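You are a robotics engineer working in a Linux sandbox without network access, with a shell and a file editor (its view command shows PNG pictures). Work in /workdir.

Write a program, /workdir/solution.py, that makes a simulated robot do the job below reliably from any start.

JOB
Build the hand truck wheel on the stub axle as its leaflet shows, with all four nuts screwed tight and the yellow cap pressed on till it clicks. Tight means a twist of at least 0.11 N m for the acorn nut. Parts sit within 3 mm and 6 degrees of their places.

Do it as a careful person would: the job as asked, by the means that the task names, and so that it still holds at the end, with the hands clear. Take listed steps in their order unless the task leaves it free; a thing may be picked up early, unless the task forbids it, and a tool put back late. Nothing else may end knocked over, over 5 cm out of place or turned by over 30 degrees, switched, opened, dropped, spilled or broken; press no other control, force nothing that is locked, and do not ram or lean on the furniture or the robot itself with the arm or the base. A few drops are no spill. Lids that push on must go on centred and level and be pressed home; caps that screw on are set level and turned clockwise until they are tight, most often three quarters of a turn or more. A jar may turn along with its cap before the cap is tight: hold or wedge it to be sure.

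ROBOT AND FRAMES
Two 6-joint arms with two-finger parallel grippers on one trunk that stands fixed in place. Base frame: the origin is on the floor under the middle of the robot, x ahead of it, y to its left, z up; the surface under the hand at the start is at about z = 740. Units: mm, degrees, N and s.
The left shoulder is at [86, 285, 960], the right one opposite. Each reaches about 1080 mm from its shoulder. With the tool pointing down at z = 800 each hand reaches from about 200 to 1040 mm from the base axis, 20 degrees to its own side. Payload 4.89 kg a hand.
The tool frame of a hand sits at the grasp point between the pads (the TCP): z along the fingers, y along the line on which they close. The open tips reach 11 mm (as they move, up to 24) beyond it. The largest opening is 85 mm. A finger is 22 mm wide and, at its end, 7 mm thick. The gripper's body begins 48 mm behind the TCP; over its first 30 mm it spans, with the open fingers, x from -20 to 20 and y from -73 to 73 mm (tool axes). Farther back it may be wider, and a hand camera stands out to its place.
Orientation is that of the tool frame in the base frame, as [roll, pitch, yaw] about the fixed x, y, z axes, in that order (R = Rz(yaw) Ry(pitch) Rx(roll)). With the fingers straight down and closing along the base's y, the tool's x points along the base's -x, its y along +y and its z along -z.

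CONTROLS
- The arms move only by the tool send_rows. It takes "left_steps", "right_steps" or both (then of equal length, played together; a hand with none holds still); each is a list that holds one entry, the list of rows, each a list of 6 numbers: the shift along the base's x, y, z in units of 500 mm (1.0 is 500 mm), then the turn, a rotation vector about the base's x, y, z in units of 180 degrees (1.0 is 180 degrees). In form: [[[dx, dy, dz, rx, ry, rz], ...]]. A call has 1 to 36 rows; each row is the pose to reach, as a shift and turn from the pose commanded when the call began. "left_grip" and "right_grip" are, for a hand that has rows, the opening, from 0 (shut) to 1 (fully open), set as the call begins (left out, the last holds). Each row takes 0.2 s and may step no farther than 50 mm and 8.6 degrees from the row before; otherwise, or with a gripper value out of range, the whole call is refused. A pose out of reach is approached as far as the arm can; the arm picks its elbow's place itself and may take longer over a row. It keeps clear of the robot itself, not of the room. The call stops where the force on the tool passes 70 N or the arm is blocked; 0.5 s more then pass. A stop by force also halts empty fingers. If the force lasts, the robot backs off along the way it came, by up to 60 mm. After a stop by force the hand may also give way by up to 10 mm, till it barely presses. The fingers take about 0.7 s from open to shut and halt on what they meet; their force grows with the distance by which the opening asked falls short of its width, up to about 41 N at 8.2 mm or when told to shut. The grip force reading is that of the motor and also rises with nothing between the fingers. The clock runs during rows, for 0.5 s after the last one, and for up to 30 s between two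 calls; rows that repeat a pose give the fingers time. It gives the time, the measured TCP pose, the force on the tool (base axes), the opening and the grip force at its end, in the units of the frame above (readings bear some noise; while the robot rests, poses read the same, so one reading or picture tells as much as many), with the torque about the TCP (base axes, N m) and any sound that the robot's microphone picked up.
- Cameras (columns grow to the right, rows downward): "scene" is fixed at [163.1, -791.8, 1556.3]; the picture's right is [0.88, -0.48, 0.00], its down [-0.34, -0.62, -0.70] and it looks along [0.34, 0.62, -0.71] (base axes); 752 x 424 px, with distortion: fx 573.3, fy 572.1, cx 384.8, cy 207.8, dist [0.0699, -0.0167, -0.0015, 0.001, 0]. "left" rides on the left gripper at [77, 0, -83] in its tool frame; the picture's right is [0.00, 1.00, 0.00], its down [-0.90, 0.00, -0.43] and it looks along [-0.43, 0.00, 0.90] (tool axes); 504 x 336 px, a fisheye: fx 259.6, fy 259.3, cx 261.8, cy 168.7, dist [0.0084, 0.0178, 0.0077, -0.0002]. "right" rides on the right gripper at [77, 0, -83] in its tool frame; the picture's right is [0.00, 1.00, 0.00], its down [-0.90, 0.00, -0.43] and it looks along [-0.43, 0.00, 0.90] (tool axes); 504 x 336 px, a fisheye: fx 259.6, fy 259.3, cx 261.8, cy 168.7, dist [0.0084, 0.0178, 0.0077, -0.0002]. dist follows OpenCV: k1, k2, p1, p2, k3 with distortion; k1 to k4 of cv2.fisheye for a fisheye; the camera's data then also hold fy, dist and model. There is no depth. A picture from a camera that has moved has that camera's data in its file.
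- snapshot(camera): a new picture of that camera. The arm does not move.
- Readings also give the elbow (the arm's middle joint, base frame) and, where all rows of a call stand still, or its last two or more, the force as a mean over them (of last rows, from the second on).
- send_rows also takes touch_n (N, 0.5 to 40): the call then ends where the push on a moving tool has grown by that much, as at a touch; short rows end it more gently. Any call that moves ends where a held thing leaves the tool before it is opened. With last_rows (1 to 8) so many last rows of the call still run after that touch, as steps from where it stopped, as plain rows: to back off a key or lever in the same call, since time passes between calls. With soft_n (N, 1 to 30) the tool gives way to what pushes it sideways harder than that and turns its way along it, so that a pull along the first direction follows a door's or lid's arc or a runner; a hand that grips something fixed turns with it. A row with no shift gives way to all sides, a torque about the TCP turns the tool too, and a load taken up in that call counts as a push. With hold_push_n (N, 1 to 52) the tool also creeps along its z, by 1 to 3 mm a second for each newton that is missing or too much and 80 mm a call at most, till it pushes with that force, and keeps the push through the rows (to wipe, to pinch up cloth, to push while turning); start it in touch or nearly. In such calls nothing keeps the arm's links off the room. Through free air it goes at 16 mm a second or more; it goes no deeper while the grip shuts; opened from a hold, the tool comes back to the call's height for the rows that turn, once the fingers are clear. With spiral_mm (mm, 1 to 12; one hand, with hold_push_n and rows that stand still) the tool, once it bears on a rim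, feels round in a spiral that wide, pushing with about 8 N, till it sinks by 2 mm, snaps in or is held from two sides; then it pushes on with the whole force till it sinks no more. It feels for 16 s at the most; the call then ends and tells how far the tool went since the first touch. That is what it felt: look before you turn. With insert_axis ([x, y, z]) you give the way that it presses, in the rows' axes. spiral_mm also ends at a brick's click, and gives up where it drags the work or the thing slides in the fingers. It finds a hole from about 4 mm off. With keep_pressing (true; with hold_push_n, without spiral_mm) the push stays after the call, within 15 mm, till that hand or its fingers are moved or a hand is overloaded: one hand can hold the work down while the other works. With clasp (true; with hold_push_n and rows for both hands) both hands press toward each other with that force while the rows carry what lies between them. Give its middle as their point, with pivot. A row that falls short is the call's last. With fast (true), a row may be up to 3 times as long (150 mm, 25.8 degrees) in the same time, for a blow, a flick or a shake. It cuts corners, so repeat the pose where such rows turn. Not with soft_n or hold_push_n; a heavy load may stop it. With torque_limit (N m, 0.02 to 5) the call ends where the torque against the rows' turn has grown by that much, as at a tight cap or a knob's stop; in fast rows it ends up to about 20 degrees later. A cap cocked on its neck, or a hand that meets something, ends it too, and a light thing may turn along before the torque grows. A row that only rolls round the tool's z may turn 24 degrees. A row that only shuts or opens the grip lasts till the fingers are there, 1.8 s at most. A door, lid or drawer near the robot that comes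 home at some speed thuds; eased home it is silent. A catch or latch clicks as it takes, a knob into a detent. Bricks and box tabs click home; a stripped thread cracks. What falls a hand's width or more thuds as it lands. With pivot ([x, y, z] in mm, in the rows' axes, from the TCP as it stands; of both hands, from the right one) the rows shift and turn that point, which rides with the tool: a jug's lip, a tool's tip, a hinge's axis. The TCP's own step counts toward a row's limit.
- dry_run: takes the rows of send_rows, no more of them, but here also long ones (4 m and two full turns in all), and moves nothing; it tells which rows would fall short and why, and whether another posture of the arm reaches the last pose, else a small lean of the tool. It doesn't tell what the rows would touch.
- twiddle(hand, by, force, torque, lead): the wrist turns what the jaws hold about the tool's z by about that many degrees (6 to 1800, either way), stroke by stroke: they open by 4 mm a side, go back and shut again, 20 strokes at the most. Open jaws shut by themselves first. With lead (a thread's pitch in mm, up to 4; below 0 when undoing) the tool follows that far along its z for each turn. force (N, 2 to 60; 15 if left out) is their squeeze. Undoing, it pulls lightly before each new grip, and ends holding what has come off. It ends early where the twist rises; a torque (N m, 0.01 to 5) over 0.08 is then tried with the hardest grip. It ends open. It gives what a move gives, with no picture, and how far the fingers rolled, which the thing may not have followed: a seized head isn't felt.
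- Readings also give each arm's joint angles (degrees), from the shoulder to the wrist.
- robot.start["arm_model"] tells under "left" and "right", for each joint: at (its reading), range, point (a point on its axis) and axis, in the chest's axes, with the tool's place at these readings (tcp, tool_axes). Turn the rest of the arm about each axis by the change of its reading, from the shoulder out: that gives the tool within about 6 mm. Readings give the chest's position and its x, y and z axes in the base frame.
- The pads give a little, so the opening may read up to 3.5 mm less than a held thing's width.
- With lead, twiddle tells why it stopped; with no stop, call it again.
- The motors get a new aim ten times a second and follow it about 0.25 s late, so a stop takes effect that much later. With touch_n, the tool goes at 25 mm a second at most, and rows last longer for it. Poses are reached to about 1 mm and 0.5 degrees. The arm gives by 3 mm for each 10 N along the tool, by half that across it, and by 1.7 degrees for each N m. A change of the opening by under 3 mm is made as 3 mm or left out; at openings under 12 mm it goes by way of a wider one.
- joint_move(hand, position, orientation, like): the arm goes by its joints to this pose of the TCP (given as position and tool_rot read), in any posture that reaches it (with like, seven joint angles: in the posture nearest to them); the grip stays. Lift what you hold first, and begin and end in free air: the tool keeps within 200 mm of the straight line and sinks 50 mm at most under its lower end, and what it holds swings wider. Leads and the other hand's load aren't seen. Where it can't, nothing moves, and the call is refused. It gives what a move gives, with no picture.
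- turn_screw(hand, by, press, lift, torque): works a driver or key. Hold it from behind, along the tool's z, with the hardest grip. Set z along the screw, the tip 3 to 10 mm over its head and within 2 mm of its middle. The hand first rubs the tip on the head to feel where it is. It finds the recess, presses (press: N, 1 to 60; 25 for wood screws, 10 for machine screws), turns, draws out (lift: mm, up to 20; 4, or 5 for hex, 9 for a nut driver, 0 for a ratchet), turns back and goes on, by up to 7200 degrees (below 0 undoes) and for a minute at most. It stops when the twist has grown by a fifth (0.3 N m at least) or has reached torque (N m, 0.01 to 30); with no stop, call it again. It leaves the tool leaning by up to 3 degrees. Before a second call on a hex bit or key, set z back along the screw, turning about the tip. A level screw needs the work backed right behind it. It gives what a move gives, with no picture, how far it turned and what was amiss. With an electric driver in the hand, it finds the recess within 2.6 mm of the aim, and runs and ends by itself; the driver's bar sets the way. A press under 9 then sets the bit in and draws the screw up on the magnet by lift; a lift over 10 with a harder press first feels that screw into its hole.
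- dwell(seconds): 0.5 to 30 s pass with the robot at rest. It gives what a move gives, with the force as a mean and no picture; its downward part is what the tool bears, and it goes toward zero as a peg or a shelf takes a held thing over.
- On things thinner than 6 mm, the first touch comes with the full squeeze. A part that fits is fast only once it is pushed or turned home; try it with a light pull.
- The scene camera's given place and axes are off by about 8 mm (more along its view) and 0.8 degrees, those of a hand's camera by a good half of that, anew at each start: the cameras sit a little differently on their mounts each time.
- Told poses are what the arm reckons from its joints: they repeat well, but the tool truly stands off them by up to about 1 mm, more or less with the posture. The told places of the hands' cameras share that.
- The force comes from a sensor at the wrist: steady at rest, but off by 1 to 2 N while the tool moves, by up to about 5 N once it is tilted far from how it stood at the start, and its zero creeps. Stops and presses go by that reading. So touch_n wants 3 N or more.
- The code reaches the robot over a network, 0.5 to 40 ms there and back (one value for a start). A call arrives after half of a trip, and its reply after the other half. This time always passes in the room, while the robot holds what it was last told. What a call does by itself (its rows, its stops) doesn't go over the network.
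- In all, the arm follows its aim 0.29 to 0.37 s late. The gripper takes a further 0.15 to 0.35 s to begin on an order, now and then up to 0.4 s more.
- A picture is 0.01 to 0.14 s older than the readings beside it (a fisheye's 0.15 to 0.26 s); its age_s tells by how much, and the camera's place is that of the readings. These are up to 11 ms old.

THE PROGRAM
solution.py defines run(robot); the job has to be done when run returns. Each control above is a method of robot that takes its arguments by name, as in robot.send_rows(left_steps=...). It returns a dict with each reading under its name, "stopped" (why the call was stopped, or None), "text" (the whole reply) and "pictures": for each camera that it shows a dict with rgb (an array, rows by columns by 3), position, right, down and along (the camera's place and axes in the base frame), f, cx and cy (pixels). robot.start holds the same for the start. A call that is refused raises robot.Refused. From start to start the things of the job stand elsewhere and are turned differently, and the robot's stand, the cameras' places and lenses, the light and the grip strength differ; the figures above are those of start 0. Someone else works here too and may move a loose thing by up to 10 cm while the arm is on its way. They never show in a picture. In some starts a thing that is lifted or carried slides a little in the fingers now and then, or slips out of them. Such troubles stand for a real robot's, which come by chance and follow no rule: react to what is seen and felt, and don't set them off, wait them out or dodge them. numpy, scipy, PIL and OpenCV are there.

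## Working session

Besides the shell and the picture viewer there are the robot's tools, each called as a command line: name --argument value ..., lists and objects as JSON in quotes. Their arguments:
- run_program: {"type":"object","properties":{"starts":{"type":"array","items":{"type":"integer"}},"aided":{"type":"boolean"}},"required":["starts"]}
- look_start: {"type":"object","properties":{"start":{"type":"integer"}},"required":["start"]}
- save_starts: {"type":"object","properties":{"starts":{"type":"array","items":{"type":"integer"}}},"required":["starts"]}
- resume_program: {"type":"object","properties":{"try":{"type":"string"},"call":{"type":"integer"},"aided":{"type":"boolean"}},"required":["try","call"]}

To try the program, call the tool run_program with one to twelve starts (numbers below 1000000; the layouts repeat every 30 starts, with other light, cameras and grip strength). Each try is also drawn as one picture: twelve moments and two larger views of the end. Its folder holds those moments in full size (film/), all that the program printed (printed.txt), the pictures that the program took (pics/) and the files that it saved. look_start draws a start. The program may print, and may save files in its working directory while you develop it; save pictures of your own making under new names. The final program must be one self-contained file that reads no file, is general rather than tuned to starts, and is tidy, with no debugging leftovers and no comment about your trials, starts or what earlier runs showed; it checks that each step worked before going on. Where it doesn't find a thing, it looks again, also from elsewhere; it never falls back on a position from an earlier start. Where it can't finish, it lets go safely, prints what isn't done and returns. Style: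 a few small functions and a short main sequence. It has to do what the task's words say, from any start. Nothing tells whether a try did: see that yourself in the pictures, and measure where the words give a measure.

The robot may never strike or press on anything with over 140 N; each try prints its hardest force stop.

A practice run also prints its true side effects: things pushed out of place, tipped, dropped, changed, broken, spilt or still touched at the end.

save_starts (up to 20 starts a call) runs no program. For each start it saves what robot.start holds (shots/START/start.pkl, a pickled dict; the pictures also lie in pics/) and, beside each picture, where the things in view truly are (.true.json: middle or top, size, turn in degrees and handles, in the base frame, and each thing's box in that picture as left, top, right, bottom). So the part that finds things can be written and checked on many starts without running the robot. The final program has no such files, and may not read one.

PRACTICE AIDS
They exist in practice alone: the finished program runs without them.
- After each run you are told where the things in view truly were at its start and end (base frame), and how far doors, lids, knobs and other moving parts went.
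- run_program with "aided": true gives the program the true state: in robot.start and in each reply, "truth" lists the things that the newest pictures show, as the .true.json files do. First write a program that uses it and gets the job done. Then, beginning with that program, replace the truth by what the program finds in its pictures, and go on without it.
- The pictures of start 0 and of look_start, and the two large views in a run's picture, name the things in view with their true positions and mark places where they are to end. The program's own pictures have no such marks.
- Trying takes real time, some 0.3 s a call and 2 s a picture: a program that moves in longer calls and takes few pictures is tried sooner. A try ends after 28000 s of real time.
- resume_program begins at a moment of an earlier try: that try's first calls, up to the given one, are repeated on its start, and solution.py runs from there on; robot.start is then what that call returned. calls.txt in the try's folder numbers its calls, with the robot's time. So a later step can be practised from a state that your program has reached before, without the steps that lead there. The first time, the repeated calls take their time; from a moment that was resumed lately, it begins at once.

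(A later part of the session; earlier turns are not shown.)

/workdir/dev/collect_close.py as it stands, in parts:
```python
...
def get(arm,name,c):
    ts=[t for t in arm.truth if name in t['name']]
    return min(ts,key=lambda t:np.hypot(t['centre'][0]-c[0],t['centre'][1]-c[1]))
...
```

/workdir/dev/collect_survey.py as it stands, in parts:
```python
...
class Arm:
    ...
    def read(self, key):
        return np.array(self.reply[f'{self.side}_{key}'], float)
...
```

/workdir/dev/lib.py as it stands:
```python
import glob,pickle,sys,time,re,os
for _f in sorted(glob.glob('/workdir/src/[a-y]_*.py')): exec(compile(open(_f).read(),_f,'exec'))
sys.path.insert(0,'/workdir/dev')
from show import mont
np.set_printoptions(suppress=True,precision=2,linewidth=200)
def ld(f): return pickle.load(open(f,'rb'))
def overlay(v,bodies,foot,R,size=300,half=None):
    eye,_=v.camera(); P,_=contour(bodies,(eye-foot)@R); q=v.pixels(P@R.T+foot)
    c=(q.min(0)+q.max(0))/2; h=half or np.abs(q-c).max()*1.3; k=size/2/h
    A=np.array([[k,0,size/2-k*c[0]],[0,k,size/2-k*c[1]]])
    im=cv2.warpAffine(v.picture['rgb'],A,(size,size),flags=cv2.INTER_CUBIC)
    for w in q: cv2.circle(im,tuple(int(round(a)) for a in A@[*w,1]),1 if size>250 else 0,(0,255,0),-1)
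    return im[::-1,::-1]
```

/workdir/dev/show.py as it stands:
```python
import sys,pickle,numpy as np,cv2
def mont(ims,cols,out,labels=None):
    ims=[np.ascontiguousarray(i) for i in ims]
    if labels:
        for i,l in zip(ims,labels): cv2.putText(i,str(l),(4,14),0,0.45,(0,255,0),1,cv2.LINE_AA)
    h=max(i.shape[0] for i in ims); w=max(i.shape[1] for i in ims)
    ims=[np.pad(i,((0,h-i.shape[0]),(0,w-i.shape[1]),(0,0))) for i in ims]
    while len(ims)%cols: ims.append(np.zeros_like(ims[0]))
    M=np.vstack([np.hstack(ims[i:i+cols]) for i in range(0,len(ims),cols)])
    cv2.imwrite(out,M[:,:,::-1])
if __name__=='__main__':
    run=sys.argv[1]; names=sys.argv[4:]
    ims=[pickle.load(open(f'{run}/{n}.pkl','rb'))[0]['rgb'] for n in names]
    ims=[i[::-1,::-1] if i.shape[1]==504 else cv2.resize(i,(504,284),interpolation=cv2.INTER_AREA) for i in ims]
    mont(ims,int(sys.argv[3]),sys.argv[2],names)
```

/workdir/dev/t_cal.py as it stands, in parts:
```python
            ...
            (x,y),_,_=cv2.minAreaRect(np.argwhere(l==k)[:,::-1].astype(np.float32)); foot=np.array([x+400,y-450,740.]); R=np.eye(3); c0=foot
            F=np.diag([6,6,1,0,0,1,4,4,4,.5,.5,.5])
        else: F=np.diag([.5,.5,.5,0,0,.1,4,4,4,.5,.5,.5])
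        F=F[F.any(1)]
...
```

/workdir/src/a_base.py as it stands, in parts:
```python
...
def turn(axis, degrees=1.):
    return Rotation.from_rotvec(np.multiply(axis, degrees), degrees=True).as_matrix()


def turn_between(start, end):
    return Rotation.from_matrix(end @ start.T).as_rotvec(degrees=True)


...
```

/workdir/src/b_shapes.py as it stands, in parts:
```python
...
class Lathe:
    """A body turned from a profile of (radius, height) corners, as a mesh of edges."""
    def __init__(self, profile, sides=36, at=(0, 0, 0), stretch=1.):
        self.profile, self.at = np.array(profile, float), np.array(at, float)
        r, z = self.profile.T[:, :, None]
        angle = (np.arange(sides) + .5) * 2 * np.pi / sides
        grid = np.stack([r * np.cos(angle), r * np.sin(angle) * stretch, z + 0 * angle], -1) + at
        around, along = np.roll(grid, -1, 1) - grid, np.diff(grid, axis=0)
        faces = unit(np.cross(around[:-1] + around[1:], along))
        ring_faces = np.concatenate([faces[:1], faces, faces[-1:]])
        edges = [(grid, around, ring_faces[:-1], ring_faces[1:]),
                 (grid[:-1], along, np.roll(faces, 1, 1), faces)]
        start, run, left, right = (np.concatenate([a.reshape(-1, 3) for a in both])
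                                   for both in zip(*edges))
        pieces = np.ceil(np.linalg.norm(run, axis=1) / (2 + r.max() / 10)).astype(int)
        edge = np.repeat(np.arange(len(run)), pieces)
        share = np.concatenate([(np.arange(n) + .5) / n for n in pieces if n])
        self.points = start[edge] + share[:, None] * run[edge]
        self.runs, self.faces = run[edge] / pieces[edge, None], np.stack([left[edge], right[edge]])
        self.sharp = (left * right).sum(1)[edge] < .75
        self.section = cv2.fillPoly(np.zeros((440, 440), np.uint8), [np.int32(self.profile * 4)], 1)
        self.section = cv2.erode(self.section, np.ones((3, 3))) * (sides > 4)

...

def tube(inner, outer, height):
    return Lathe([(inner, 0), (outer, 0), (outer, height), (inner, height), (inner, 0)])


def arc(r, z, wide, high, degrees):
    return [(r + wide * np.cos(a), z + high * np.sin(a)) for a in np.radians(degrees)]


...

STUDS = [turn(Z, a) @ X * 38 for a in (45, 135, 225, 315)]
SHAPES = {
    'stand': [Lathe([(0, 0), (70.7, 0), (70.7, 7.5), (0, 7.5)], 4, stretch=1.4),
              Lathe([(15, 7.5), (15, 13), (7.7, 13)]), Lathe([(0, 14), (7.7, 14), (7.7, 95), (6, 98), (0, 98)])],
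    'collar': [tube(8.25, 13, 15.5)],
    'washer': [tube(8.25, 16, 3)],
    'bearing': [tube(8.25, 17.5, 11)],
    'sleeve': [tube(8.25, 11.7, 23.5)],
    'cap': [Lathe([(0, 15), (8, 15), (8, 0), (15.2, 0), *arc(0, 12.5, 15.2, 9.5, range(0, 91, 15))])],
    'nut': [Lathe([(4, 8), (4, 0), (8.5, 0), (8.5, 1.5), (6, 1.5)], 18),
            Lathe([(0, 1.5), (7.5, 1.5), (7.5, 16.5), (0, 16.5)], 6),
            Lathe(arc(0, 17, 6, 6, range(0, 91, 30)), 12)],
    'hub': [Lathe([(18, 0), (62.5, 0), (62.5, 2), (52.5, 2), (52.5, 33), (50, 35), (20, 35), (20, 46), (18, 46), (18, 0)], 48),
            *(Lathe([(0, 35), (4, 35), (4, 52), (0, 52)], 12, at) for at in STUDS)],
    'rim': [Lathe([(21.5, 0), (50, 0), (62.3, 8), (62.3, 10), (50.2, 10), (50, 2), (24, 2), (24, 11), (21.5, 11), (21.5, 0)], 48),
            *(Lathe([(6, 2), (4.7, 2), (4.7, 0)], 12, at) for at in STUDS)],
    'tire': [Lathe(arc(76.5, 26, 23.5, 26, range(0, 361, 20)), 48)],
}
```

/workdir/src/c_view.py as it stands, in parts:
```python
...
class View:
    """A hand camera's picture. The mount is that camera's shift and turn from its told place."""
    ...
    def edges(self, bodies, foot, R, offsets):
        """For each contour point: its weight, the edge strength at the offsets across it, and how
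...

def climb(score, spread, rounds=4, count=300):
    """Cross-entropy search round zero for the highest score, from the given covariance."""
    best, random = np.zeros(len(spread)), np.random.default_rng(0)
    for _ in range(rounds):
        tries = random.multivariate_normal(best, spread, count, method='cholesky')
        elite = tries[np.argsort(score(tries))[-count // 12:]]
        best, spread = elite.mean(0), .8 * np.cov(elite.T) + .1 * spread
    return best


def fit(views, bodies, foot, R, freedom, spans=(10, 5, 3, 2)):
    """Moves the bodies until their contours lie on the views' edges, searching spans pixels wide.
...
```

View /workdir/out/a.png

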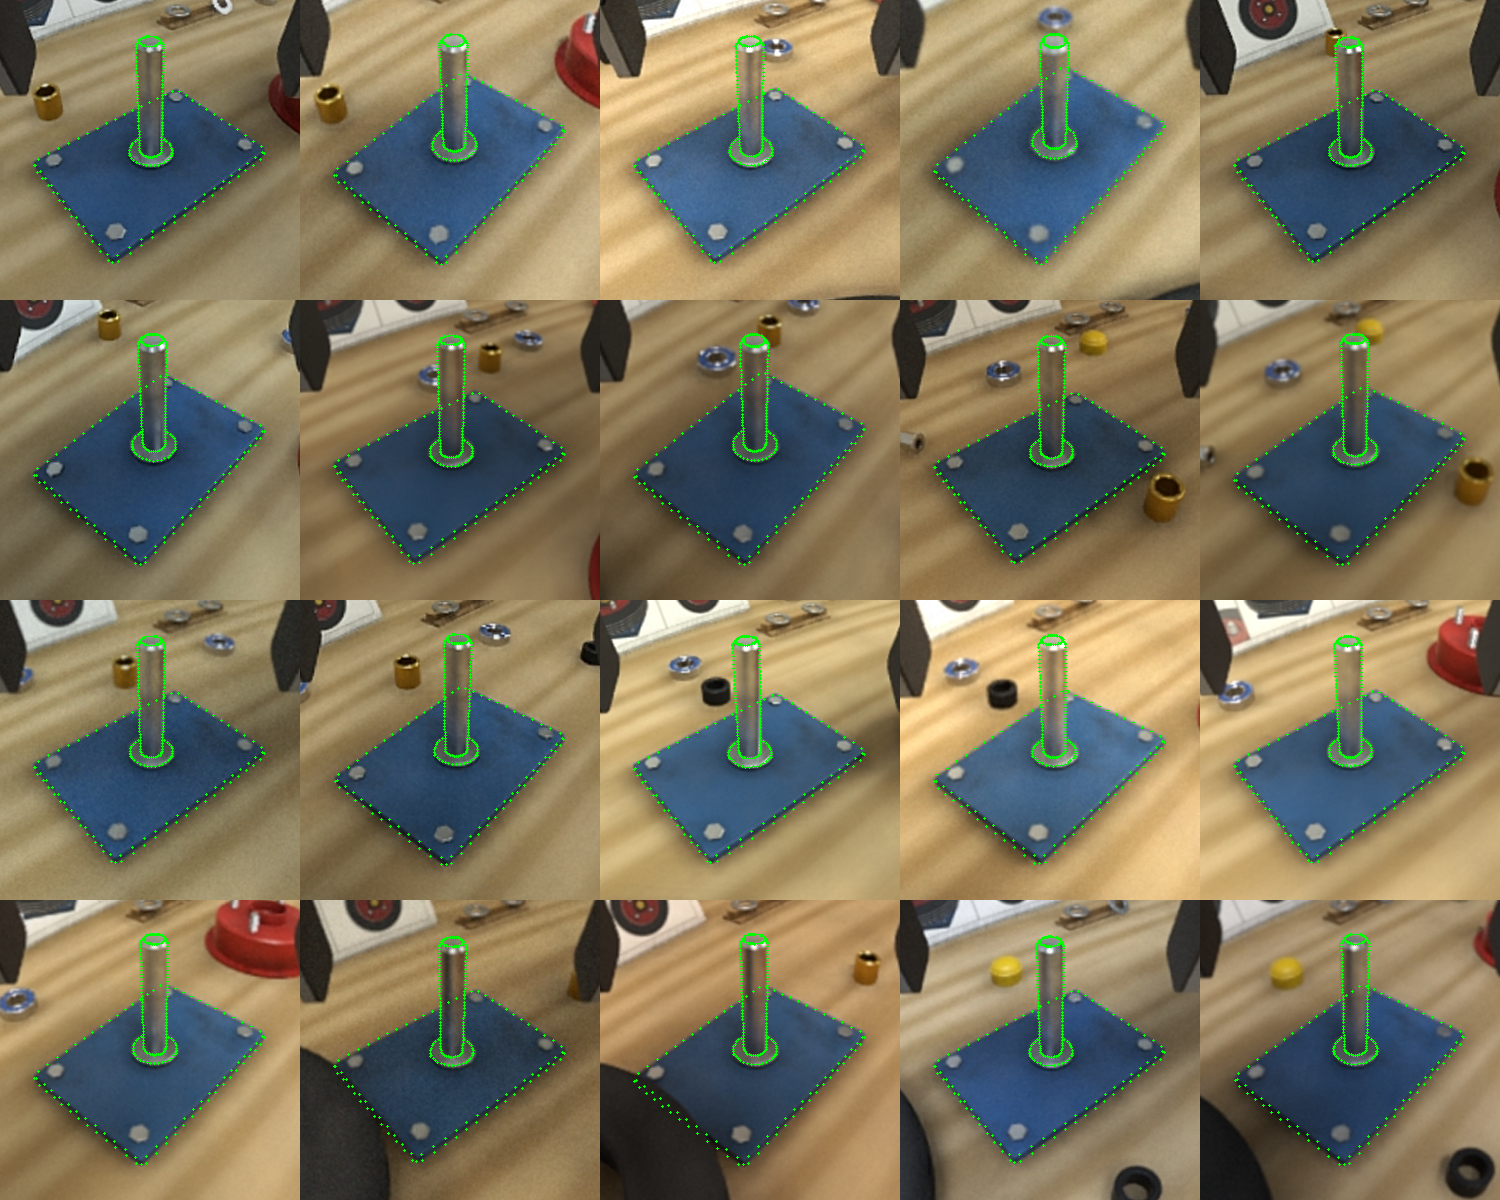

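```bash
cd /workdir; python3 - <<'E'
s=open('src/c_view.py').read()
i=s.index('def climb')
s=s[:i]+'''def fit(views, bodies, foot, R, freedom, spans=(10, 6, 3, 2)):
    """Moves the bodies until their contours lie on the views' edges, searching spans pixels wide.

    Each row of freedom is one likely error: a shift and turn of the part, then of the camera's
    mount. Returns the pose and how much the edges there stand out, in sum and on average."""
    freedom = np.pad(freedom, [(0, 0), (0, 12 - freedom.shape[1])])
    moved, random = np.zeros(len(freedom)), np.random.default_rng(0)
    for span in spans:
        offsets = np.linspace(-span, span, 41)
        weight, strength, moves = map(np.concatenate, zip(*(v.edges(bodies, foot, R, offsets) for v in views)))
        moves, share, prior = moves @ freedom.T, weight / (weight.sum() + 1e-9), np.eye(len(moved))
        strength -= strength.mean(1, keepdims=True) * .5

        def score(tries):
            index = np.clip(tries @ moves.T * (20 / span) + 20.5, 0, 40).astype(int)
            return strength[np.arange(len(share)), index] @ share

        best, spread = 0 * moved, np.linalg.inv(moves.T * share @ moves * len(moved) * 6 / span ** 2 + prior)
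        for _ in range(4 if span > 3 else 0):
            tries = random.multivariate_normal(best, spread, 300, method='cholesky')
            elite = tries[np.argsort(score(tries) - .01 * ((moved + tries) ** 2).sum(1))[-25:]]
            best, spread = elite.mean(0), .8 * np.cov(elite.T) + .1 * spread
        for _ in range(12 if span <= 3 else 0):
            pull = np.maximum(strength, 0) ** 3 * np.exp(-(offsets - (moves @ best)[:, None]) ** 2 * 5 / span ** 2) + 1e-9
            trust = weight * pull.sum(1) ** .33 / 20
            best = np.linalg.solve(moves.T * trust @ moves + prior, moves.T @ (trust * (pull @ offsets) / pull.sum(1)) - moved)
        moved, step = moved + best, best @ freedom
        foot, R = foot + step[:3], turn(step[3:6]) @ R
        views[0].mount += step[6:]
    mean = score(best[None])[0]
    return foot, R, mean * weight.sum(), mean

'''
open('src/c_view.py','w').write(s)
s=open('dev/t_cal.py').read()
s=s.replace('[6,6,1,0,0,1,','[6,6,0,0,0,1,').replace('[.5,.5,.5,0,0,.1,','[.5,.5,0,0,0,.1,')
open('dev/t_cal.py','w').write(s)
E
python3 dev/t_cal.py
```

```text
012_start19 right [ 564.72 -149.43  740.  ] [0.72 0.07 0.  ] -0.12 [ 0.9   2.35 -1.56 -0.15  0.01 -0.11] 1.95 0.15
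012_start19 left [ 564.72 -149.39  740.  ] [0.72 0.11 0.  ] -0.13 [ 1.88 -1.23 -5.46 -0.01  0.49  0.21] 2.04 0.08
012_start2 right [ 715.82 -199.68  740.  ] [-9.38  4.45  0.  ] 0.2 [  2.21  -4.23 -13.17   0.46   0.48   0.26] 2.12 0.15
012_start2 left [ 715.07 -200.41  740.  ] [-10.12   3.73   0.  ] 0.18 [-1.63  4.25  1.02 -0.12  0.13 -0.5 ] 1.83 0.07
012_start27 right [565.49 -50.24 740.  ] [ 1.99 -0.24  0.  ] 0.19 [ -2.67   1.5  -10.01  -0.48   0.57  -0.27] 1.89 0.14
012_start27 left [564.56 -50.95 740.  ] [ 1.06 -0.95  0.  ] 0.15 [-3.79 -2.29  2.77 -0.35  0.24 -0.41] 1.93 0.07
012_start8 right [564.81  -0.86 740.  ] [-0.19  2.64  0.  ] -0.25 [ 2.31 -0.02  5.94 -0.03  0.03  0.04] 1.72 0.14
012_start8 left [563.94  -0.12 740.  ] [-1.06  3.38  0.  ] -0.2 [ 3.05 -0.53 -7.17 -0.36  0.12  0.53] 1.75 0.08
013_start1 right [615.42 -49.8  740.  ] [ 1.92 -2.8   0.  ] 0.13 [-0.34  0.4   2.31 -0.23 -0.43  0.12] 1.8 0.15
013_start1 left [615.02 -49.48 740.  ] [ 1.52 -2.48  0.  ] 0.12 [-1.25  1.55  0.36 -0.55  0.   -0.21] 1.64 0.08
013_start10 right [666.67 -99.33 740.  ] [-2.83 -1.33  0.  ] 0.22 [-0.73 -0.64  0.21 -0.24 -0.2  -0.07] 1.83 0.14
013_start10 left [ 666.03 -100.51  740.  ] [-3.47 -2.51  0.  ] 0.25 [ 3.3  -0.19  1.95  0.18  0.71 -0.02] 1.95 0.07
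013_start11 right [ 614.69 -150.07  740.  ] [ 7.19 -2.07  0.  ] -0.31 [-1.22  6.75 11.91 -0.48 -0.45  0.74] 1.97 0.15
013_start11 left [ 614.5  -149.98  740.  ] [ 7.   -1.98  0.  ] -0.28 [ 2.   -1.5  -2.18 -0.03  0.32  0.14] 1.94 0.08
013_start12 right [ 564.21 -200.63  740.  ] [ 1.71 -0.13  0.  ] -0.22 [-1.22  2.   -0.8  -0.09  0.2   0.27] 1.94 0.15
013_start12 left [ 563.54 -200.3   740.  ] [1.04 0.2  0.  ] -0.21 [-0.24  2.35  0.48 -0.53 -0.38 -0.09] 1.86 0.08
013_start13 right [ 563.28 -150.59  740.  ] [ 2.78 -2.59  0.  ] 0.41 [ 0.73  4.26 -8.64 -0.15 -0.69 -0.18] 1.68 0.17
013_start13 left [ 564.03 -151.38  740.  ] [ 3.53 -3.38  0.  ] 0.4 [-1.28  4.3   1.73 -0.12  0.32  0.01] 1.72 0.08
013_start24 right [ 565.63 -199.61  740.  ] [-2.87 -2.11  0.  ] 0.22 [-1.84  0.33 -6.85 -0.04 -0.04  0.08] 1.88 0.16
013_start24 left [ 564.94 -200.05  740.  ] [-3.56 -2.55  0.  ] 0.22 [-0.16 -0.87 -0.68 -0.45 -0.07  0.13] 1.71 0.08
013_start3 right [ 565.67 -150.44  740.  ] [7.17 0.06 0.  ] -0.06 [-2.07  6.76  0.72  0.36  0.32  0.29] 1.77 0.14
013_start3 left [ 564.84 -150.96  740.  ] [ 6.34 -0.46  0.  ] -0.08 [ 0.84 -3.1   8.89 -0.15 -0.21  0.09] 1.72 0.08
013_start4 right [ 615.52 -200.26  740.  ] [5.52 0.24 0.  ] -0.02 [ 0.21  5.06  6.47 -0.19 -0.13 -0.15] 1.71 0.14
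013_start4 left [ 614.99 -201.    740.  ] [ 4.99 -0.5   0.  ] -0.05 [ 0.1   3.39  1.13 -0.44 -0.12 -0.59] 1.62 0.08
013_start5 right [ 565.14 -100.59  740.  ] [ 1.64 -0.09  0.  ] 0.18 [-0.2   2.39  4.72 -0.04 -0.11 -0.06] 1.78 0.15
013_start5 left [ 564.06 -100.99  740.  ] [ 0.56 -0.49  0.  ] 0.19 [ 1.86  6.78  3.83 -0.07  0.25  0.05] 1.8 0.08
013_start6 right [ 615.51 -149.45  740.  ] [-7.49 -1.95  0.  ] 0.55 [-0.9  -3.87  7.79  0.1  -0.38 -0.35] 1.5 0.15
013_start6 left [ 615.66 -150.02  740.  ] [-7.34 -2.52  0.  ] 0.52 [ 0.51  0.71 -7.05 -0.39  0.54 -0.59] 1.43 0.08
013_start7 right [ 614.72 -149.02  740.  ] [-1.28  0.98  0.  ] 0.47 [-1.52  1.56  6.3  -0.4   0.49 -0.34] 1.8 0.15
013_start7 left [ 615.19 -150.78  740.  ] [-0.81 -0.78  0.  ] 0.46 [-0.68  2.56 -1.13 -0.31  0.35 -0.27] 1.77 0.08
013_start9 right [ 714.55 -100.43  740.  ] [-8.45  5.07  0.  ] 0.22 [ 2.51 -4.65 -3.48 -0.14  0.61  0.  ] 2.0 0.15
013_start9 left [ 714.63 -101.84  740.  ] [-8.37  3.66  0.  ] 0.16 [ -0.48  -3.26 -10.94  -0.16  -0.08  -0.34] 1.94 0.09
```

```bash
cd /workdir; cat >> dev/lib.py <<'E'
CAL=ld('/workdir/out/cal.pkl')
KIND={'collar':'collar','washer':'washer','bearing':'bearing','hub':'hub','sleeve':'sleeve','tire':'tire','plate':'rim','nut':'nut','cap':'cap'}
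def truth_pose(t):
    k=KIND[t['name'].split()[-1]]; c=np.array(t['centre'],float)
    if t['tilt']<10: R=turn(Z,t['yaw'])
    elif k=='nut': R=turn(Z,t['yaw']+90)@turn(Y,-90)
    else: R=turn(Y,-t['tilt'])
    return c-R[:,2]*t['size'][2]/2,R
def pairs(kinds=None):
    for f in sorted(glob.glob('/workdir/runs/013_start*/*_a.pkl')):
        run='runs/'+f.split('/')[-2]; tag=f.split('/')[-1][:-6]; k=KIND[re.sub(r'\d','',tag)]
        if kinds and k not in kinds: continue
        m=CAL[run,'left' if k=='nut' else 'right'].copy()
        (pa,ra),(pb,rb)=ld(f),ld(f[:-5]+'b.pkl')
        c=np.array(pb['position'])+150*np.array(pb['along'])
        ts=[t for t in rb['truth'] if KIND.get(t['name'].split()[-1])==k]
        t=min(ts,key=lambda t:np.linalg.norm(t['centre']-c))
        yield run,tag,k,[View(pa,m),View(pb,m)],t
E
cat > dev/t_fit.py <<'E'
exec(open('/workdir/dev/lib.py').read())
rs=np.random.default_rng(1); res={}; ims={}
for run,tag,k,views,t in pairs(sys.argv[1:]):
    f0,R0=truth_pose(t)
    F=np.diag([4,4,1,0,0,10 if k in('hub','rim','nut') else 0.]); F=F[F.any(1)]
    t0=time.time()
    f,R,s,mean=fit(views,SHAPES[k],f0+rs.uniform(-3,3,3)*[1,1,0],turn(Z,rs.uniform(-8,8))@R0,F)
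    res.setdefault(k,[]).append([*(f-f0),turn_between(R0,R)[2],mean,time.time()-t0])
    if np.abs(f-f0).max()>2: print(run,tag,f-f0,mean)
    ims.setdefault(k,[]).append(overlay(views[1],SHAPES[k],f,R,375))
for k,r in res.items(): r=np.array(r); print(k,len(r),'med',np.median(r,0),'sd',r.std(0),'min score',r[:,4].min().round(2))
mont([ims[k][i] for k in ims for i in ([1] if len(ims)>4 else range(12//len(ims)))],4,'out/a.png')
E
python3 dev/t_fit.py
```

```text
runs/013_start1 nut10 [ 3.35 -2.07  0.67] 1.1225967217772688
runs/013_start1 nut11 [ 3.16 -0.27 -0.43] 1.089113981536462
runs/013_start1 nut12 [-1.61  3.94  0.52] 1.149489654357257
runs/013_start1 nut9 [ 3.85  2.79 -0.32] 1.0306549756552315
runs/013_start1 tire6 [0.35 0.38 3.77] 1.7743913452305353
runs/013_start10 nut10 [ 3.15  0.94 -0.11] 1.0855840823467895
runs/013_start10 nut11 [-0.78  2.31  1.06] 1.2687203208085316
runs/013_start10 nut12 [ 0.78 -0.29  2.56] 1.2260407778561393
runs/013_start10 nut9 [ 2.54 -1.4   1.49] 1.1698810352897788
runs/013_start10 tire6 [1.4  1.9  3.95] 1.7302060151374399
runs/013_start11 nut10 [-3.37 -1.85 -1.65] 1.1887289419608775
runs/013_start11 nut12 [ 2.92 -1.36 -0.2 ] 1.2062226672640133
runs/013_start11 nut9 [-3.    2.46 -1.6 ] 1.2238034034802643
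runs/013_start11 tire6 [-1.56  0.35  4.16] 1.9845505140288309
runs/013_start12 bearing5 [-0.23  0.35 -2.74] 1.4674753149043596
runs/013_start12 nut11 [-2.79 -1.15 -1.99] 1.1033227293221624
runs/013_start12 tire6 [-0.48 -0.03  3.56] 1.8578696219599424
runs/013_start13 bearing2 [-2.16 -0.53 -1.63] 0.9720441025439189
runs/013_start13 bearing5 [-1.17 -0.92 -2.64] 1.436843942708265
runs/013_start13 tire6 [-1.9  -0.13  3.6 ] 1.5205895161511904
runs/013_start24 bearing2 [ 1.67 -0.02 -3.21] 1.3876221412129588
runs/013_start24 bearing5 [ 2.64 -1.49 -2.3 ] 0.9480033710917792
runs/013_start24 nut11 [-3.32  1.33 -0.46] 0.9768501783436172
runs/013_start24 nut12 [-0.72 -2.74 -0.7 ] 0.9713493346577083
runs/013_start24 tire6 [0.3  1.08 4.1 ] 1.6033585528056797
runs/013_start3 nut10 [-3.48  1.23  0.32] 1.0598384173057491
runs/013_start3 nut11 [-1.39 -4.05 -1.01] 1.1471268756842417
runs/013_start3 nut9 [ 2.06 -0.6   1.34] 1.1844155795895603
runs/013_start3 tire6 [-0.35  2.11  4.85] 1.287927104188844
runs/013_start3 washer1 [ 0.45 -0.18  2.  ] 1.6928784780617265
runs/013_start4 bearing2 [ 1.1  -0.46 -2.37] 1.3796471889185449
runs/013_start4 bearing5 [ 0.43 -0.26 -2.11] 1.3713033175236569
runs/013_start4 nut11 [-0.8  -3.66 -0.64] 1.0936799180939103
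runs/013_start4 nut12 [-0.67 -3.24 -1.57] 0.9826341738639185
runs/013_start4 nut9 [-2.71 -1.82  0.81] 0.8526407460197744
runs/013_start4 tire6 [-0.36  0.14  3.87] 1.6664224938093557
runs/013_start5 nut11 [ 2.12 -1.8  -0.93] 1.156176923096679
runs/013_start5 nut12 [-2.82  2.07 -0.72] 1.1016236628910199
runs/013_start5 nut9 [-0.33  2.11 -0.35] 1.093282388968621
runs/013_start5 tire6 [ 0.28 -0.25  4.29] 1.7424397080454874
runs/013_start6 bearing5 [ 1.82  0.58 -2.85] 1.270143646380227
runs/013_start6 tire6 [-0.49  1.93  4.8 ] 1.2078890113166807
runs/013_start7 nut10 [-0.89 -2.59 -0.41] 1.1687748408687122
runs/013_start7 nut11 [ 1.34 -2.94 -0.4 ] 0.8703426804485317
runs/013_start9 nut10 [-1.87  3.3  -1.63] 1.2767694398624454
runs/013_start9 nut12 [-2.31  0.1  -0.97] 1.2705960455029126
runs/013_start9 nut9 [ 1.51 -2.55 -0.07] 1.3442373822311944
bearing 24 med [ 0.35 -0.13 -1.28  1.18  1.42  0.01] sd [0.99 0.77 0.83 4.48 0.21 0.  ] min score 0.6
cap 10 med [0.2  0.13 0.22 1.24 1.64 0.01] sd [0.83 0.66 0.79 3.74 0.15 0.  ] min score 1.37
collar 12 med [ 0.46  0.17 -0.43 -0.34  1.6   0.01] sd [1.03 0.41 0.52 4.41 0.31 0.  ] min score 0.83
hub 12 med [-0.03  0.26  0.39  0.23  1.59  0.04] sd [0.8  0.43 0.39 0.49 0.09 0.01] min score 1.49
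nut 45 med [-0.33 -0.29 -0.32  0.18  1.12  0.02] sd [2.   1.89 0.99 4.72 0.11 0.  ] min score 0.85
rim 12 med [0.35 0.42 0.55 0.24 1.68 0.04] sd [0.81 0.71 0.4  0.34 0.08 0.01] min score 1.55
sleeve 11 med [ 0.06  0.25 -0.16  1.71  1.7   0.01] sd [0.79 0.69 0.7  3.13 0.15 0.  ] min score 1.27
tire 10 med [-0.35  0.36  4.03 -1.66  1.7   0.02] sd [0.91 0.88 0.43 4.93 0.23 0.  ] min score 1.21
washer 24 med [0.01 0.31 0.53 1.95 1.8  0.01] sd [0.74 0.48 0.77 4.86 0.11 0.  ] min score 1.51
```

View /workdir/out/a.png

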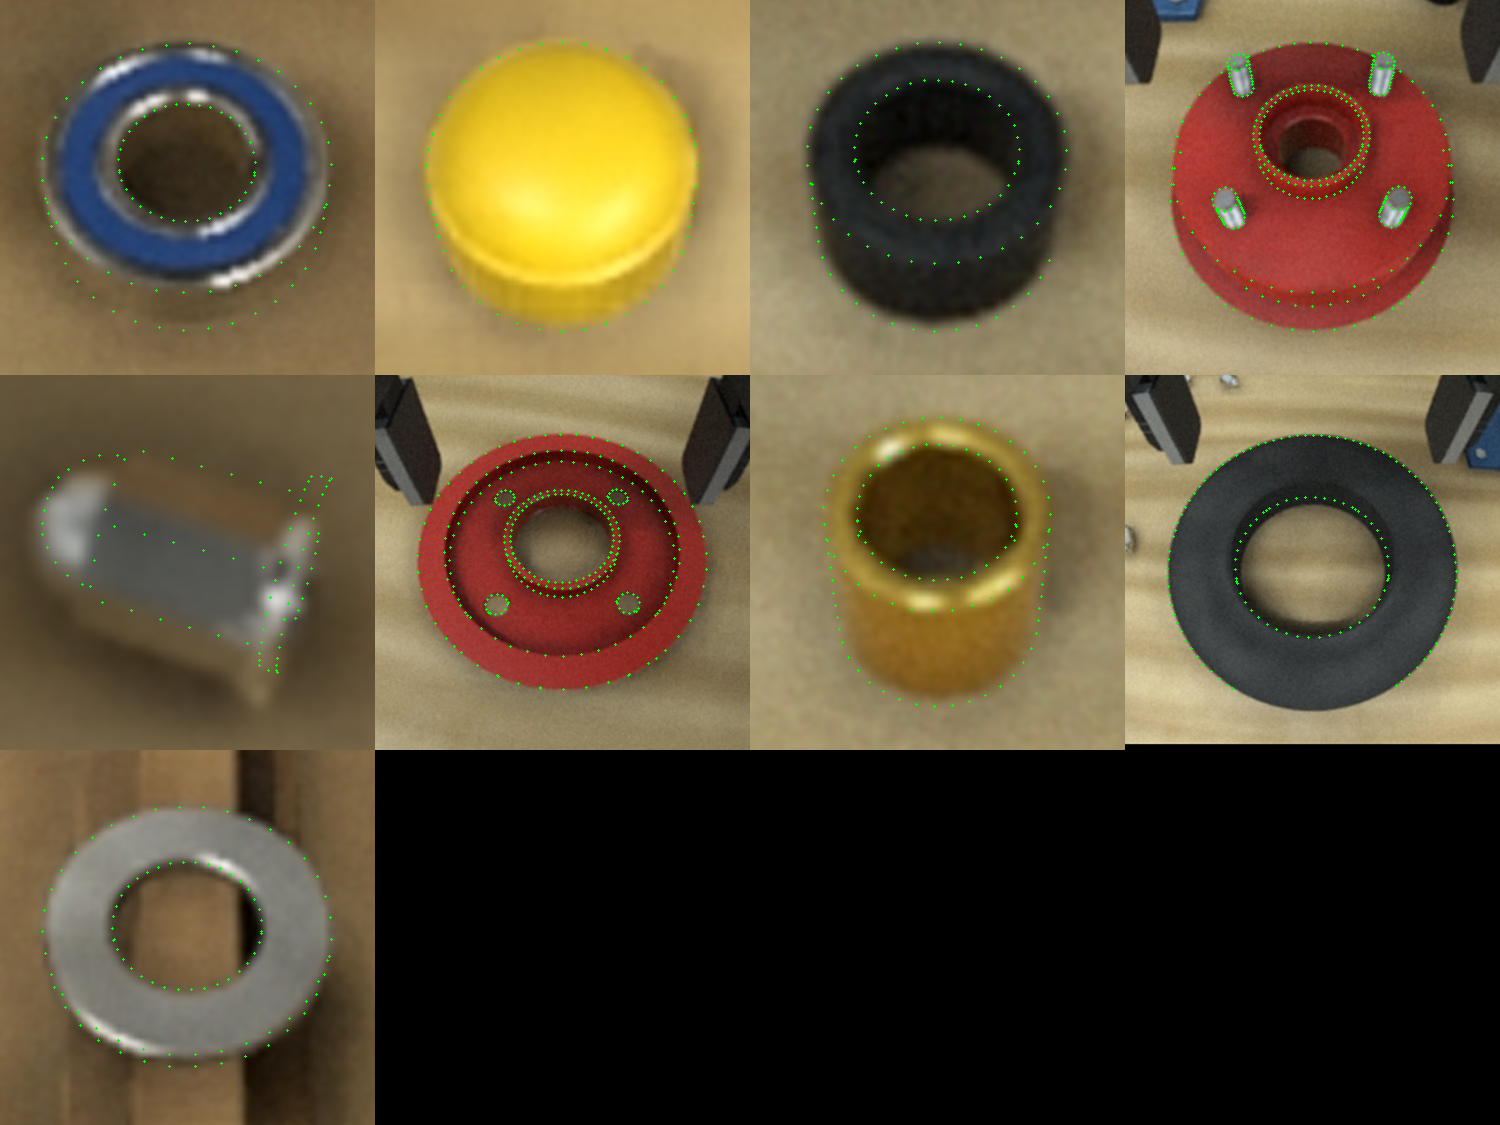

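```bash
cd /workdir; sed -i 's|angle = (np.arange(sides) + .5) \* 2 \* np.pi / sides|angle = np.radians(90 + (np.arange(sides) + .5) * 360 / sides)|' src/b_shapes.py; cat > dev/t_shape.py <<'E'
exec(open('/workdir/dev/lib.py').read())
def ctube(a,b,h,c,d): return [Lathe([(a,0),(b-c,0),(b,c),(b,h-c),(b-c,h),(a+d,h),(a,h-d),(a,0)])]
M={
'bearing':(lambda a,b,h,s0,s1,zs:[Lathe([(a,0),(b,0),(b,h),(s1,h),(s1,zs),(s0,zs),(s0,h),(a,h),(a,0)])],[8.25,17.5,10.8,10.5,15.4,10.]),
'collar':(lambda a,b,z0,h:[Lathe([(a,z0),(b,z0),(b,h),(a,h),(a,z0)])],[8.25,13,.5,15.5]),
'sleeve':(lambda a,b,z0,h:[Lathe([(a,z0),(b,z0),(b,h),(a,h),(a,z0)])],[8.25,11.7,.5,23.5]),
'washer':(lambda a,b,z0,h:[Lathe([(a,z0),(b,z0),(b,h),(a,h),(a,z0)])],[8.25,16,.5,3]),
'cap':(lambda r,z0,z1,w,h:[Lathe([(0,12),(8,12),(8,z0),(r,z0),(r,z1),*arc(0,z1,w,h,range(0,91,15))])],[15.2,.1,12.5,14.8,9.5]),
'nut':(lambda rf,hf,rh,zh,rd,zd,ri:[Lathe([(ri,8),(ri,0),(rf,0),(rf,hf),(6,hf)],18),Lathe([(0,hf),(rh,hf),(rh,zh),(0,zh)],6),Lathe([(rd,zh),*arc(0,zd,rd,23-zd,range(0,91,30))],12)],[8.5,1.5,7.5,16.5,6,17.5,4]),
'tire':(lambda ri,ro,a,b,c,d,e,f:[Lathe([(ri,a),(b,0),(c,0),(d,e),(ro,f),(ro,52-f),(d,52-e),(c,52),(b,52),(ri,52-a),(ri,a)],48)],[53,100,10,64,84,95,7,18]),
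}
for k in sys.argv[1:]:
    make,x=M[k]; x=np.array(x,float); D=[]
    F=np.diag([4,4,.7,0,0,10 if k in('hub','rim','nut') else 0.]); F=F[F.any(1)]
    for run,tag,_,views,t in list(pairs([k]))[:24]:
        f0,R0=truth_pose(t)
        if t['tilt']>10 and k!='nut': continue
        D.append([views,f0,R0,f0,R0])
    def ev(x,upd=False):
        b=make(*x); tot=[]
        for d in D:
            f,R,s,mean=fit(d[0],b,np.r_[d[3][:2],d[1][2]],d[4],F,(6,3,2) if upd else (2,))
            if upd: d[3:]=f,R
            tot.append(mean-.02*(f[2]-d[1][2])**2)
        return np.mean(tot)
    for step in (1,.5,.5,.25,.25,.12):
        step*=3 if k=='tire' else .6
        ev(x,True); best=ev(x)
        for i in range(len(x)):
            for sg in (1,-1):
                y=x.copy(); y[i]+=sg*step
                if y[i]<0: continue
                e=ev(y)
                if e>best: x,best=y,e; break
    print(k,x,round(best,3),'err',np.mean([d[3]-d[1] for d in D],0),np.std([d[3]-d[1] for d in D],0))
E
python3 dev/t_shape.py bearing collar sleeve washer cap & python3 dev/t_shape.py nut tire; wait
```

```text
nut [ 7.3   2.1   7.5  17.32  5.78 17.5   4.45] 1.442 err [0.01 0.17 0.87] [0.78 0.73 0.75]
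tire [52.61 98.14  5.86 64.   84.   96.86  7.36 13.14] 1.897 err [-0.56  0.2  -0.33] [0.88 0.98 0.31]
bearing [ 8.7  17.27  9.3  10.57 15.25  9.33] 1.859 err [0.1  0.03 0.52] [0.93 0.66 0.68]
collar [ 8.47 12.85  1.47 15.5 ] 1.61 err [-0.07  0.23 -0.34] [1.02 0.39 0.52]
sleeve [ 8.55 11.4   0.87 22.45] 1.738 err [0.02 0.21 0.4 ] [0.79 0.7  0.62]
washer [ 8.4  16.15  1.63  1.73] 2.028 err [-0.13  0.28  1.22] [0.74 0.48 0.64]
cap [15.13  1.07 12.42 15.1   7.93] 1.81 err [-0.1   0.08  0.33] [0.8  0.59 0.94]
```

```bash
cd /workdir; python3 - <<'E'
s=open('src/b_shapes.py').read()
i=s.index('STUDS =')
s=s[:i]+'''STUDS = [turn(Z, a) @ X * 38 for a in (45, 135, 225, 315)]
SHAPES = {
    'stand': [Lathe([(0, 0), (70.7, 0), (70.7, 7.5), (0, 7.5)], 4, stretch=1.4),
              Lathe([(15, 7.5), (15, 13), (7.7, 13)]), Lathe([(0, 14), (7.7, 14), (7.7, 95), (6, 98), (0, 98)])],
    'collar': [tube(8.4, 12.85, 1.1, 15.2)],
    'washer': [tube(8.4, 16.1, 2.5, 2.8)],
    'bearing': [Lathe([(8.6, 0), (17.3, 0), (17.3, 10), (15.3, 10), (15.3, 9.8), (10.6, 9.8), (10.6, 10), (8.6, 10), (8.6, 0)])],
    'sleeve': [tube(8.5, 11.4, 1.1, 22.9)],
    'cap': [Lathe([(0, 13), (8, 13), (8, 1), (15.1, 1), (15.1, 12.7), *arc(0, 13, 14.7, 8, range(15, 91, 15))])],
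    'nut': [Lathe([(4.3, 8), (4.3, 0), (8, 0), (8, 1.8), (6, 1.8)], 18),
            Lathe([(0, 1.8), (7.5, 1.8), (7.5, 17.2), (0, 17.2)], 6),
            Lathe(arc(0, 17.3, 5.8, 5.7, range(0, 91, 30)), 12)],
    'hub': [Lathe([(18, 0), (62.5, 0), (62.5, 2), (52.5, 2), (52.5, 33), (50, 35), (20, 35), (20, 46), (18, 46), (18, 0)], 48),
            *(Lathe([(0, 35), (4, 35), (4, 52), (0, 52)], 12, at) for at in STUDS)],
    'rim': [Lathe([(21.5, 0), (50, 0), (62.3, 8), (62.3, 10), (50.2, 10), (50, 2), (24, 2), (24, 11), (21.5, 11), (21.5, 0)], 48),
            *(Lathe([(6, 2), (4.7, 2), (4.7, 0)], 12, at) for at in STUDS)],
    'tire': [Lathe([(52.6, 6), (64, 0), (84, 0), (97, 7), (98.5, 13), (98.5, 39), (97, 45), (84, 52), (64, 52), (52.6, 46), (52.6, 6)], 48)],
}

'''
s=s.replace('''def tube(inner, outer, height):
    return Lathe([(inner, 0), (outer, 0), (outer, height), (inner, height), (inner, 0)])''','''def tube(inner, outer, low, high):
    return Lathe([(inner, low), (outer, low), (outer, high), (inner, high), (inner, low)])''')
open('src/b_shapes.py','w').write(s)
E
cat > dev/t_nut.py <<'E'
exec(open('/workdir/dev/lib.py').read())
rs=np.random.default_rng(1); res=[]; ims=[]
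for run,tag,k,views,t in pairs(['nut']):
    f0,R0=truth_pose(t); c=f0+R0[:,2]*11.5; c[2]=747.4; c0=c.copy(); c+=rs.uniform(-3,3,3)*[1,1,0]
    F=np.diag([4,4,1,0,0,12.]); F=F[F.any(1)]
    t0=time.time(); out=[]
    for y in range(0,360,30):
        R=turn(Z,y)@turn(Y,-90)
        out.append(fit(views,SHAPES[k],c-R[:,2]*11.5,R,F))
    R=np.eye(3); st=fit(views,SHAPES[k],c-Z*7.4,R,F)
    out.sort(key=lambda o:-o[2]); f,R,s,mean=out[0]
    rev=max(o[2] for o in out if o[1][:,2]@R[:,2]<0)
    d=f+R[:,2]*11.5-c0; e=turn_between(R0,R)[2]
    res.append([d@R0[:,2],d@R0[:,1],d[2],e,mean,rev/s,st[2]/s,time.time()-t0])
    if np.abs(d).max()>2 or abs(e)>5 or rev/s>.93: print(run,tag,np.array(res[-1]))
    ims.append(overlay(views[1],SHAPES[k],f,R,188))
r=np.array(res); print('med',np.median(r,0),'sd',r.std(0),'max',r.max(0),'min',r.min(0))
mont(ims[:40],8,'out/a.png')
E
python3 dev/t_nut.py; python3 dev/t_fit.py bearing collar sleeve washer cap tire | tail -12; python3 dev/t_nut.py >/dev/null
```

```text
runs/013_start1 nut11 [-0.07 -0.77  0.86 -2.11  1.38  0.94  0.71  0.15]
runs/013_start10 nut12 [ 0.62 -0.21  1.58 -0.48  1.5   0.96  0.67  0.17]
runs/013_start10 nut9 [-0.44 -0.61  2.35 -0.59  1.52  0.87  0.61  0.16]
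runs/013_start11 nut10 [ 1.06  0.26 -1.1  -1.08  1.54  0.96  0.69  0.15]
runs/013_start11 nut9 [-0.45  1.3  -0.69 -5.06  1.49  0.94  0.69  0.16]
runs/013_start12 nut10 [-0.18 -0.24 -0.74 -0.89  1.38  0.94  0.64  0.16]
runs/013_start12 nut12 [-0.37  1.12  0.56 -0.2   1.57  0.95  0.65  0.17]
runs/013_start12 nut9 [-0.32 -0.9   0.01 -0.79  1.41  0.96  0.69  0.15]
runs/013_start13 nut10 [-0.82 -0.96  2.26 -0.59  1.55  0.98  0.73  0.16]
runs/013_start13 nut12 [-0.47 -1.12  0.81  3.03  1.42  0.94  0.69  0.15]
runs/013_start13 nut9 [  -3.88   -0.93   -0.   -177.11    1.41    0.96    0.72    0.17]
runs/013_start4 nut11 [-0.05  0.37  0.88  0.66  1.29  0.98  0.69  0.19]
runs/013_start4 nut9 [ 0.09 -0.22  1.12  2.25  0.98  0.99  0.81  0.19]
runs/013_start5 nut11 [0.56 0.04 0.12 0.88 1.48 0.94 0.65 0.18]
runs/013_start5 nut12 [ 1.07 -0.02  0.49 -0.21  1.44  0.95  0.65  0.17]
runs/013_start6 nut10 [ 0.67  2.62 -0.34 -0.15  1.31  0.86  0.57  0.14]
runs/013_start6 nut9 [  -3.54    1.95    0.5  -179.73    1.19    1.      0.7     0.15]
runs/013_start7 nut11 [ 3.09 -6.   -0.48 -0.98  0.82  0.88  0.8   0.16]
runs/013_start7 nut12 [-0.61 -0.18 -0.49 -4.63  1.24  0.96  0.8   0.17]
runs/013_start7 nut9 [-0.73  1.55  0.58 -0.98  1.38  0.94  0.82  0.16]
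runs/013_start9 nut10 [-1.04  0.27 -0.63 -0.73  1.62  0.96  0.68  0.16]
runs/013_start9 nut11 [-0.76 -0.73 -0.15  0.89  1.79  0.93  0.65  0.16]
runs/013_start9 nut9 [-0.72  0.26 -0.48  0.48  1.63  0.93  0.61  0.16]
med [-0.33 -0.21  0.49 -0.2   1.45  0.91  0.65  0.16] sd [ 1.1   1.2   0.82 36.77  0.18  0.05  0.07  0.01] max [3.09 2.62 2.35 3.03 1.79 1.   0.82 0.2 ] min [  -3.88   -6.     -1.18 -179.73    0.82    0.82    0.55    0.14]
runs/013_start13 collar0 [-2.13  0.99  0.17] 1.503613540607178
runs/013_start13 tire6 [-2.23 -0.68 -1.39] 1.7073685344505634
runs/013_start24 washer8 [ 0.89  0.38 -2.02] 1.7267894714378123
runs/013_start3 bearing2 [ 2.12 -1.03 -0.39] 0.7134045836720326
runs/013_start3 washer1 [ 0.41 -0.2   2.02] 1.843526829953164
runs/013_start6 tire6 [-0.57  2.23 -0.34] 1.4024733169652706
bearing 24 med [-0.02 -0.07 -0.03  0.41  1.88  0.02] sd [0.9  0.64 0.77 4.78 0.31 0.  ] min score 0.71
cap 10 med [0.09 0.16 0.59 0.6  1.73 0.01] sd [0.82 0.61 0.83 5.04 0.13 0.  ] min score 1.57
collar 12 med [-0.01  0.1  -0.09 -0.49  1.68  0.01] sd [1.02 0.39 0.56 4.12 0.31 0.  ] min score 0.96
sleeve 11 med [-0.06  0.21  0.07 -1.81  1.75  0.01] sd [0.79 0.68 0.71 4.6  0.15 0.  ] min score 1.42
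tire 10 med [-0.32 -0.16 -1.1   0.46  1.91  0.02] sd [0.89 1.05 0.37 5.18 0.25 0.  ] min score 1.4
washer 24 med [-0.1   0.27  0.47 -1.87  1.96  0.01] sd [0.75 0.48 0.83 4.57 0.16 0.  ] min score 1.53
```

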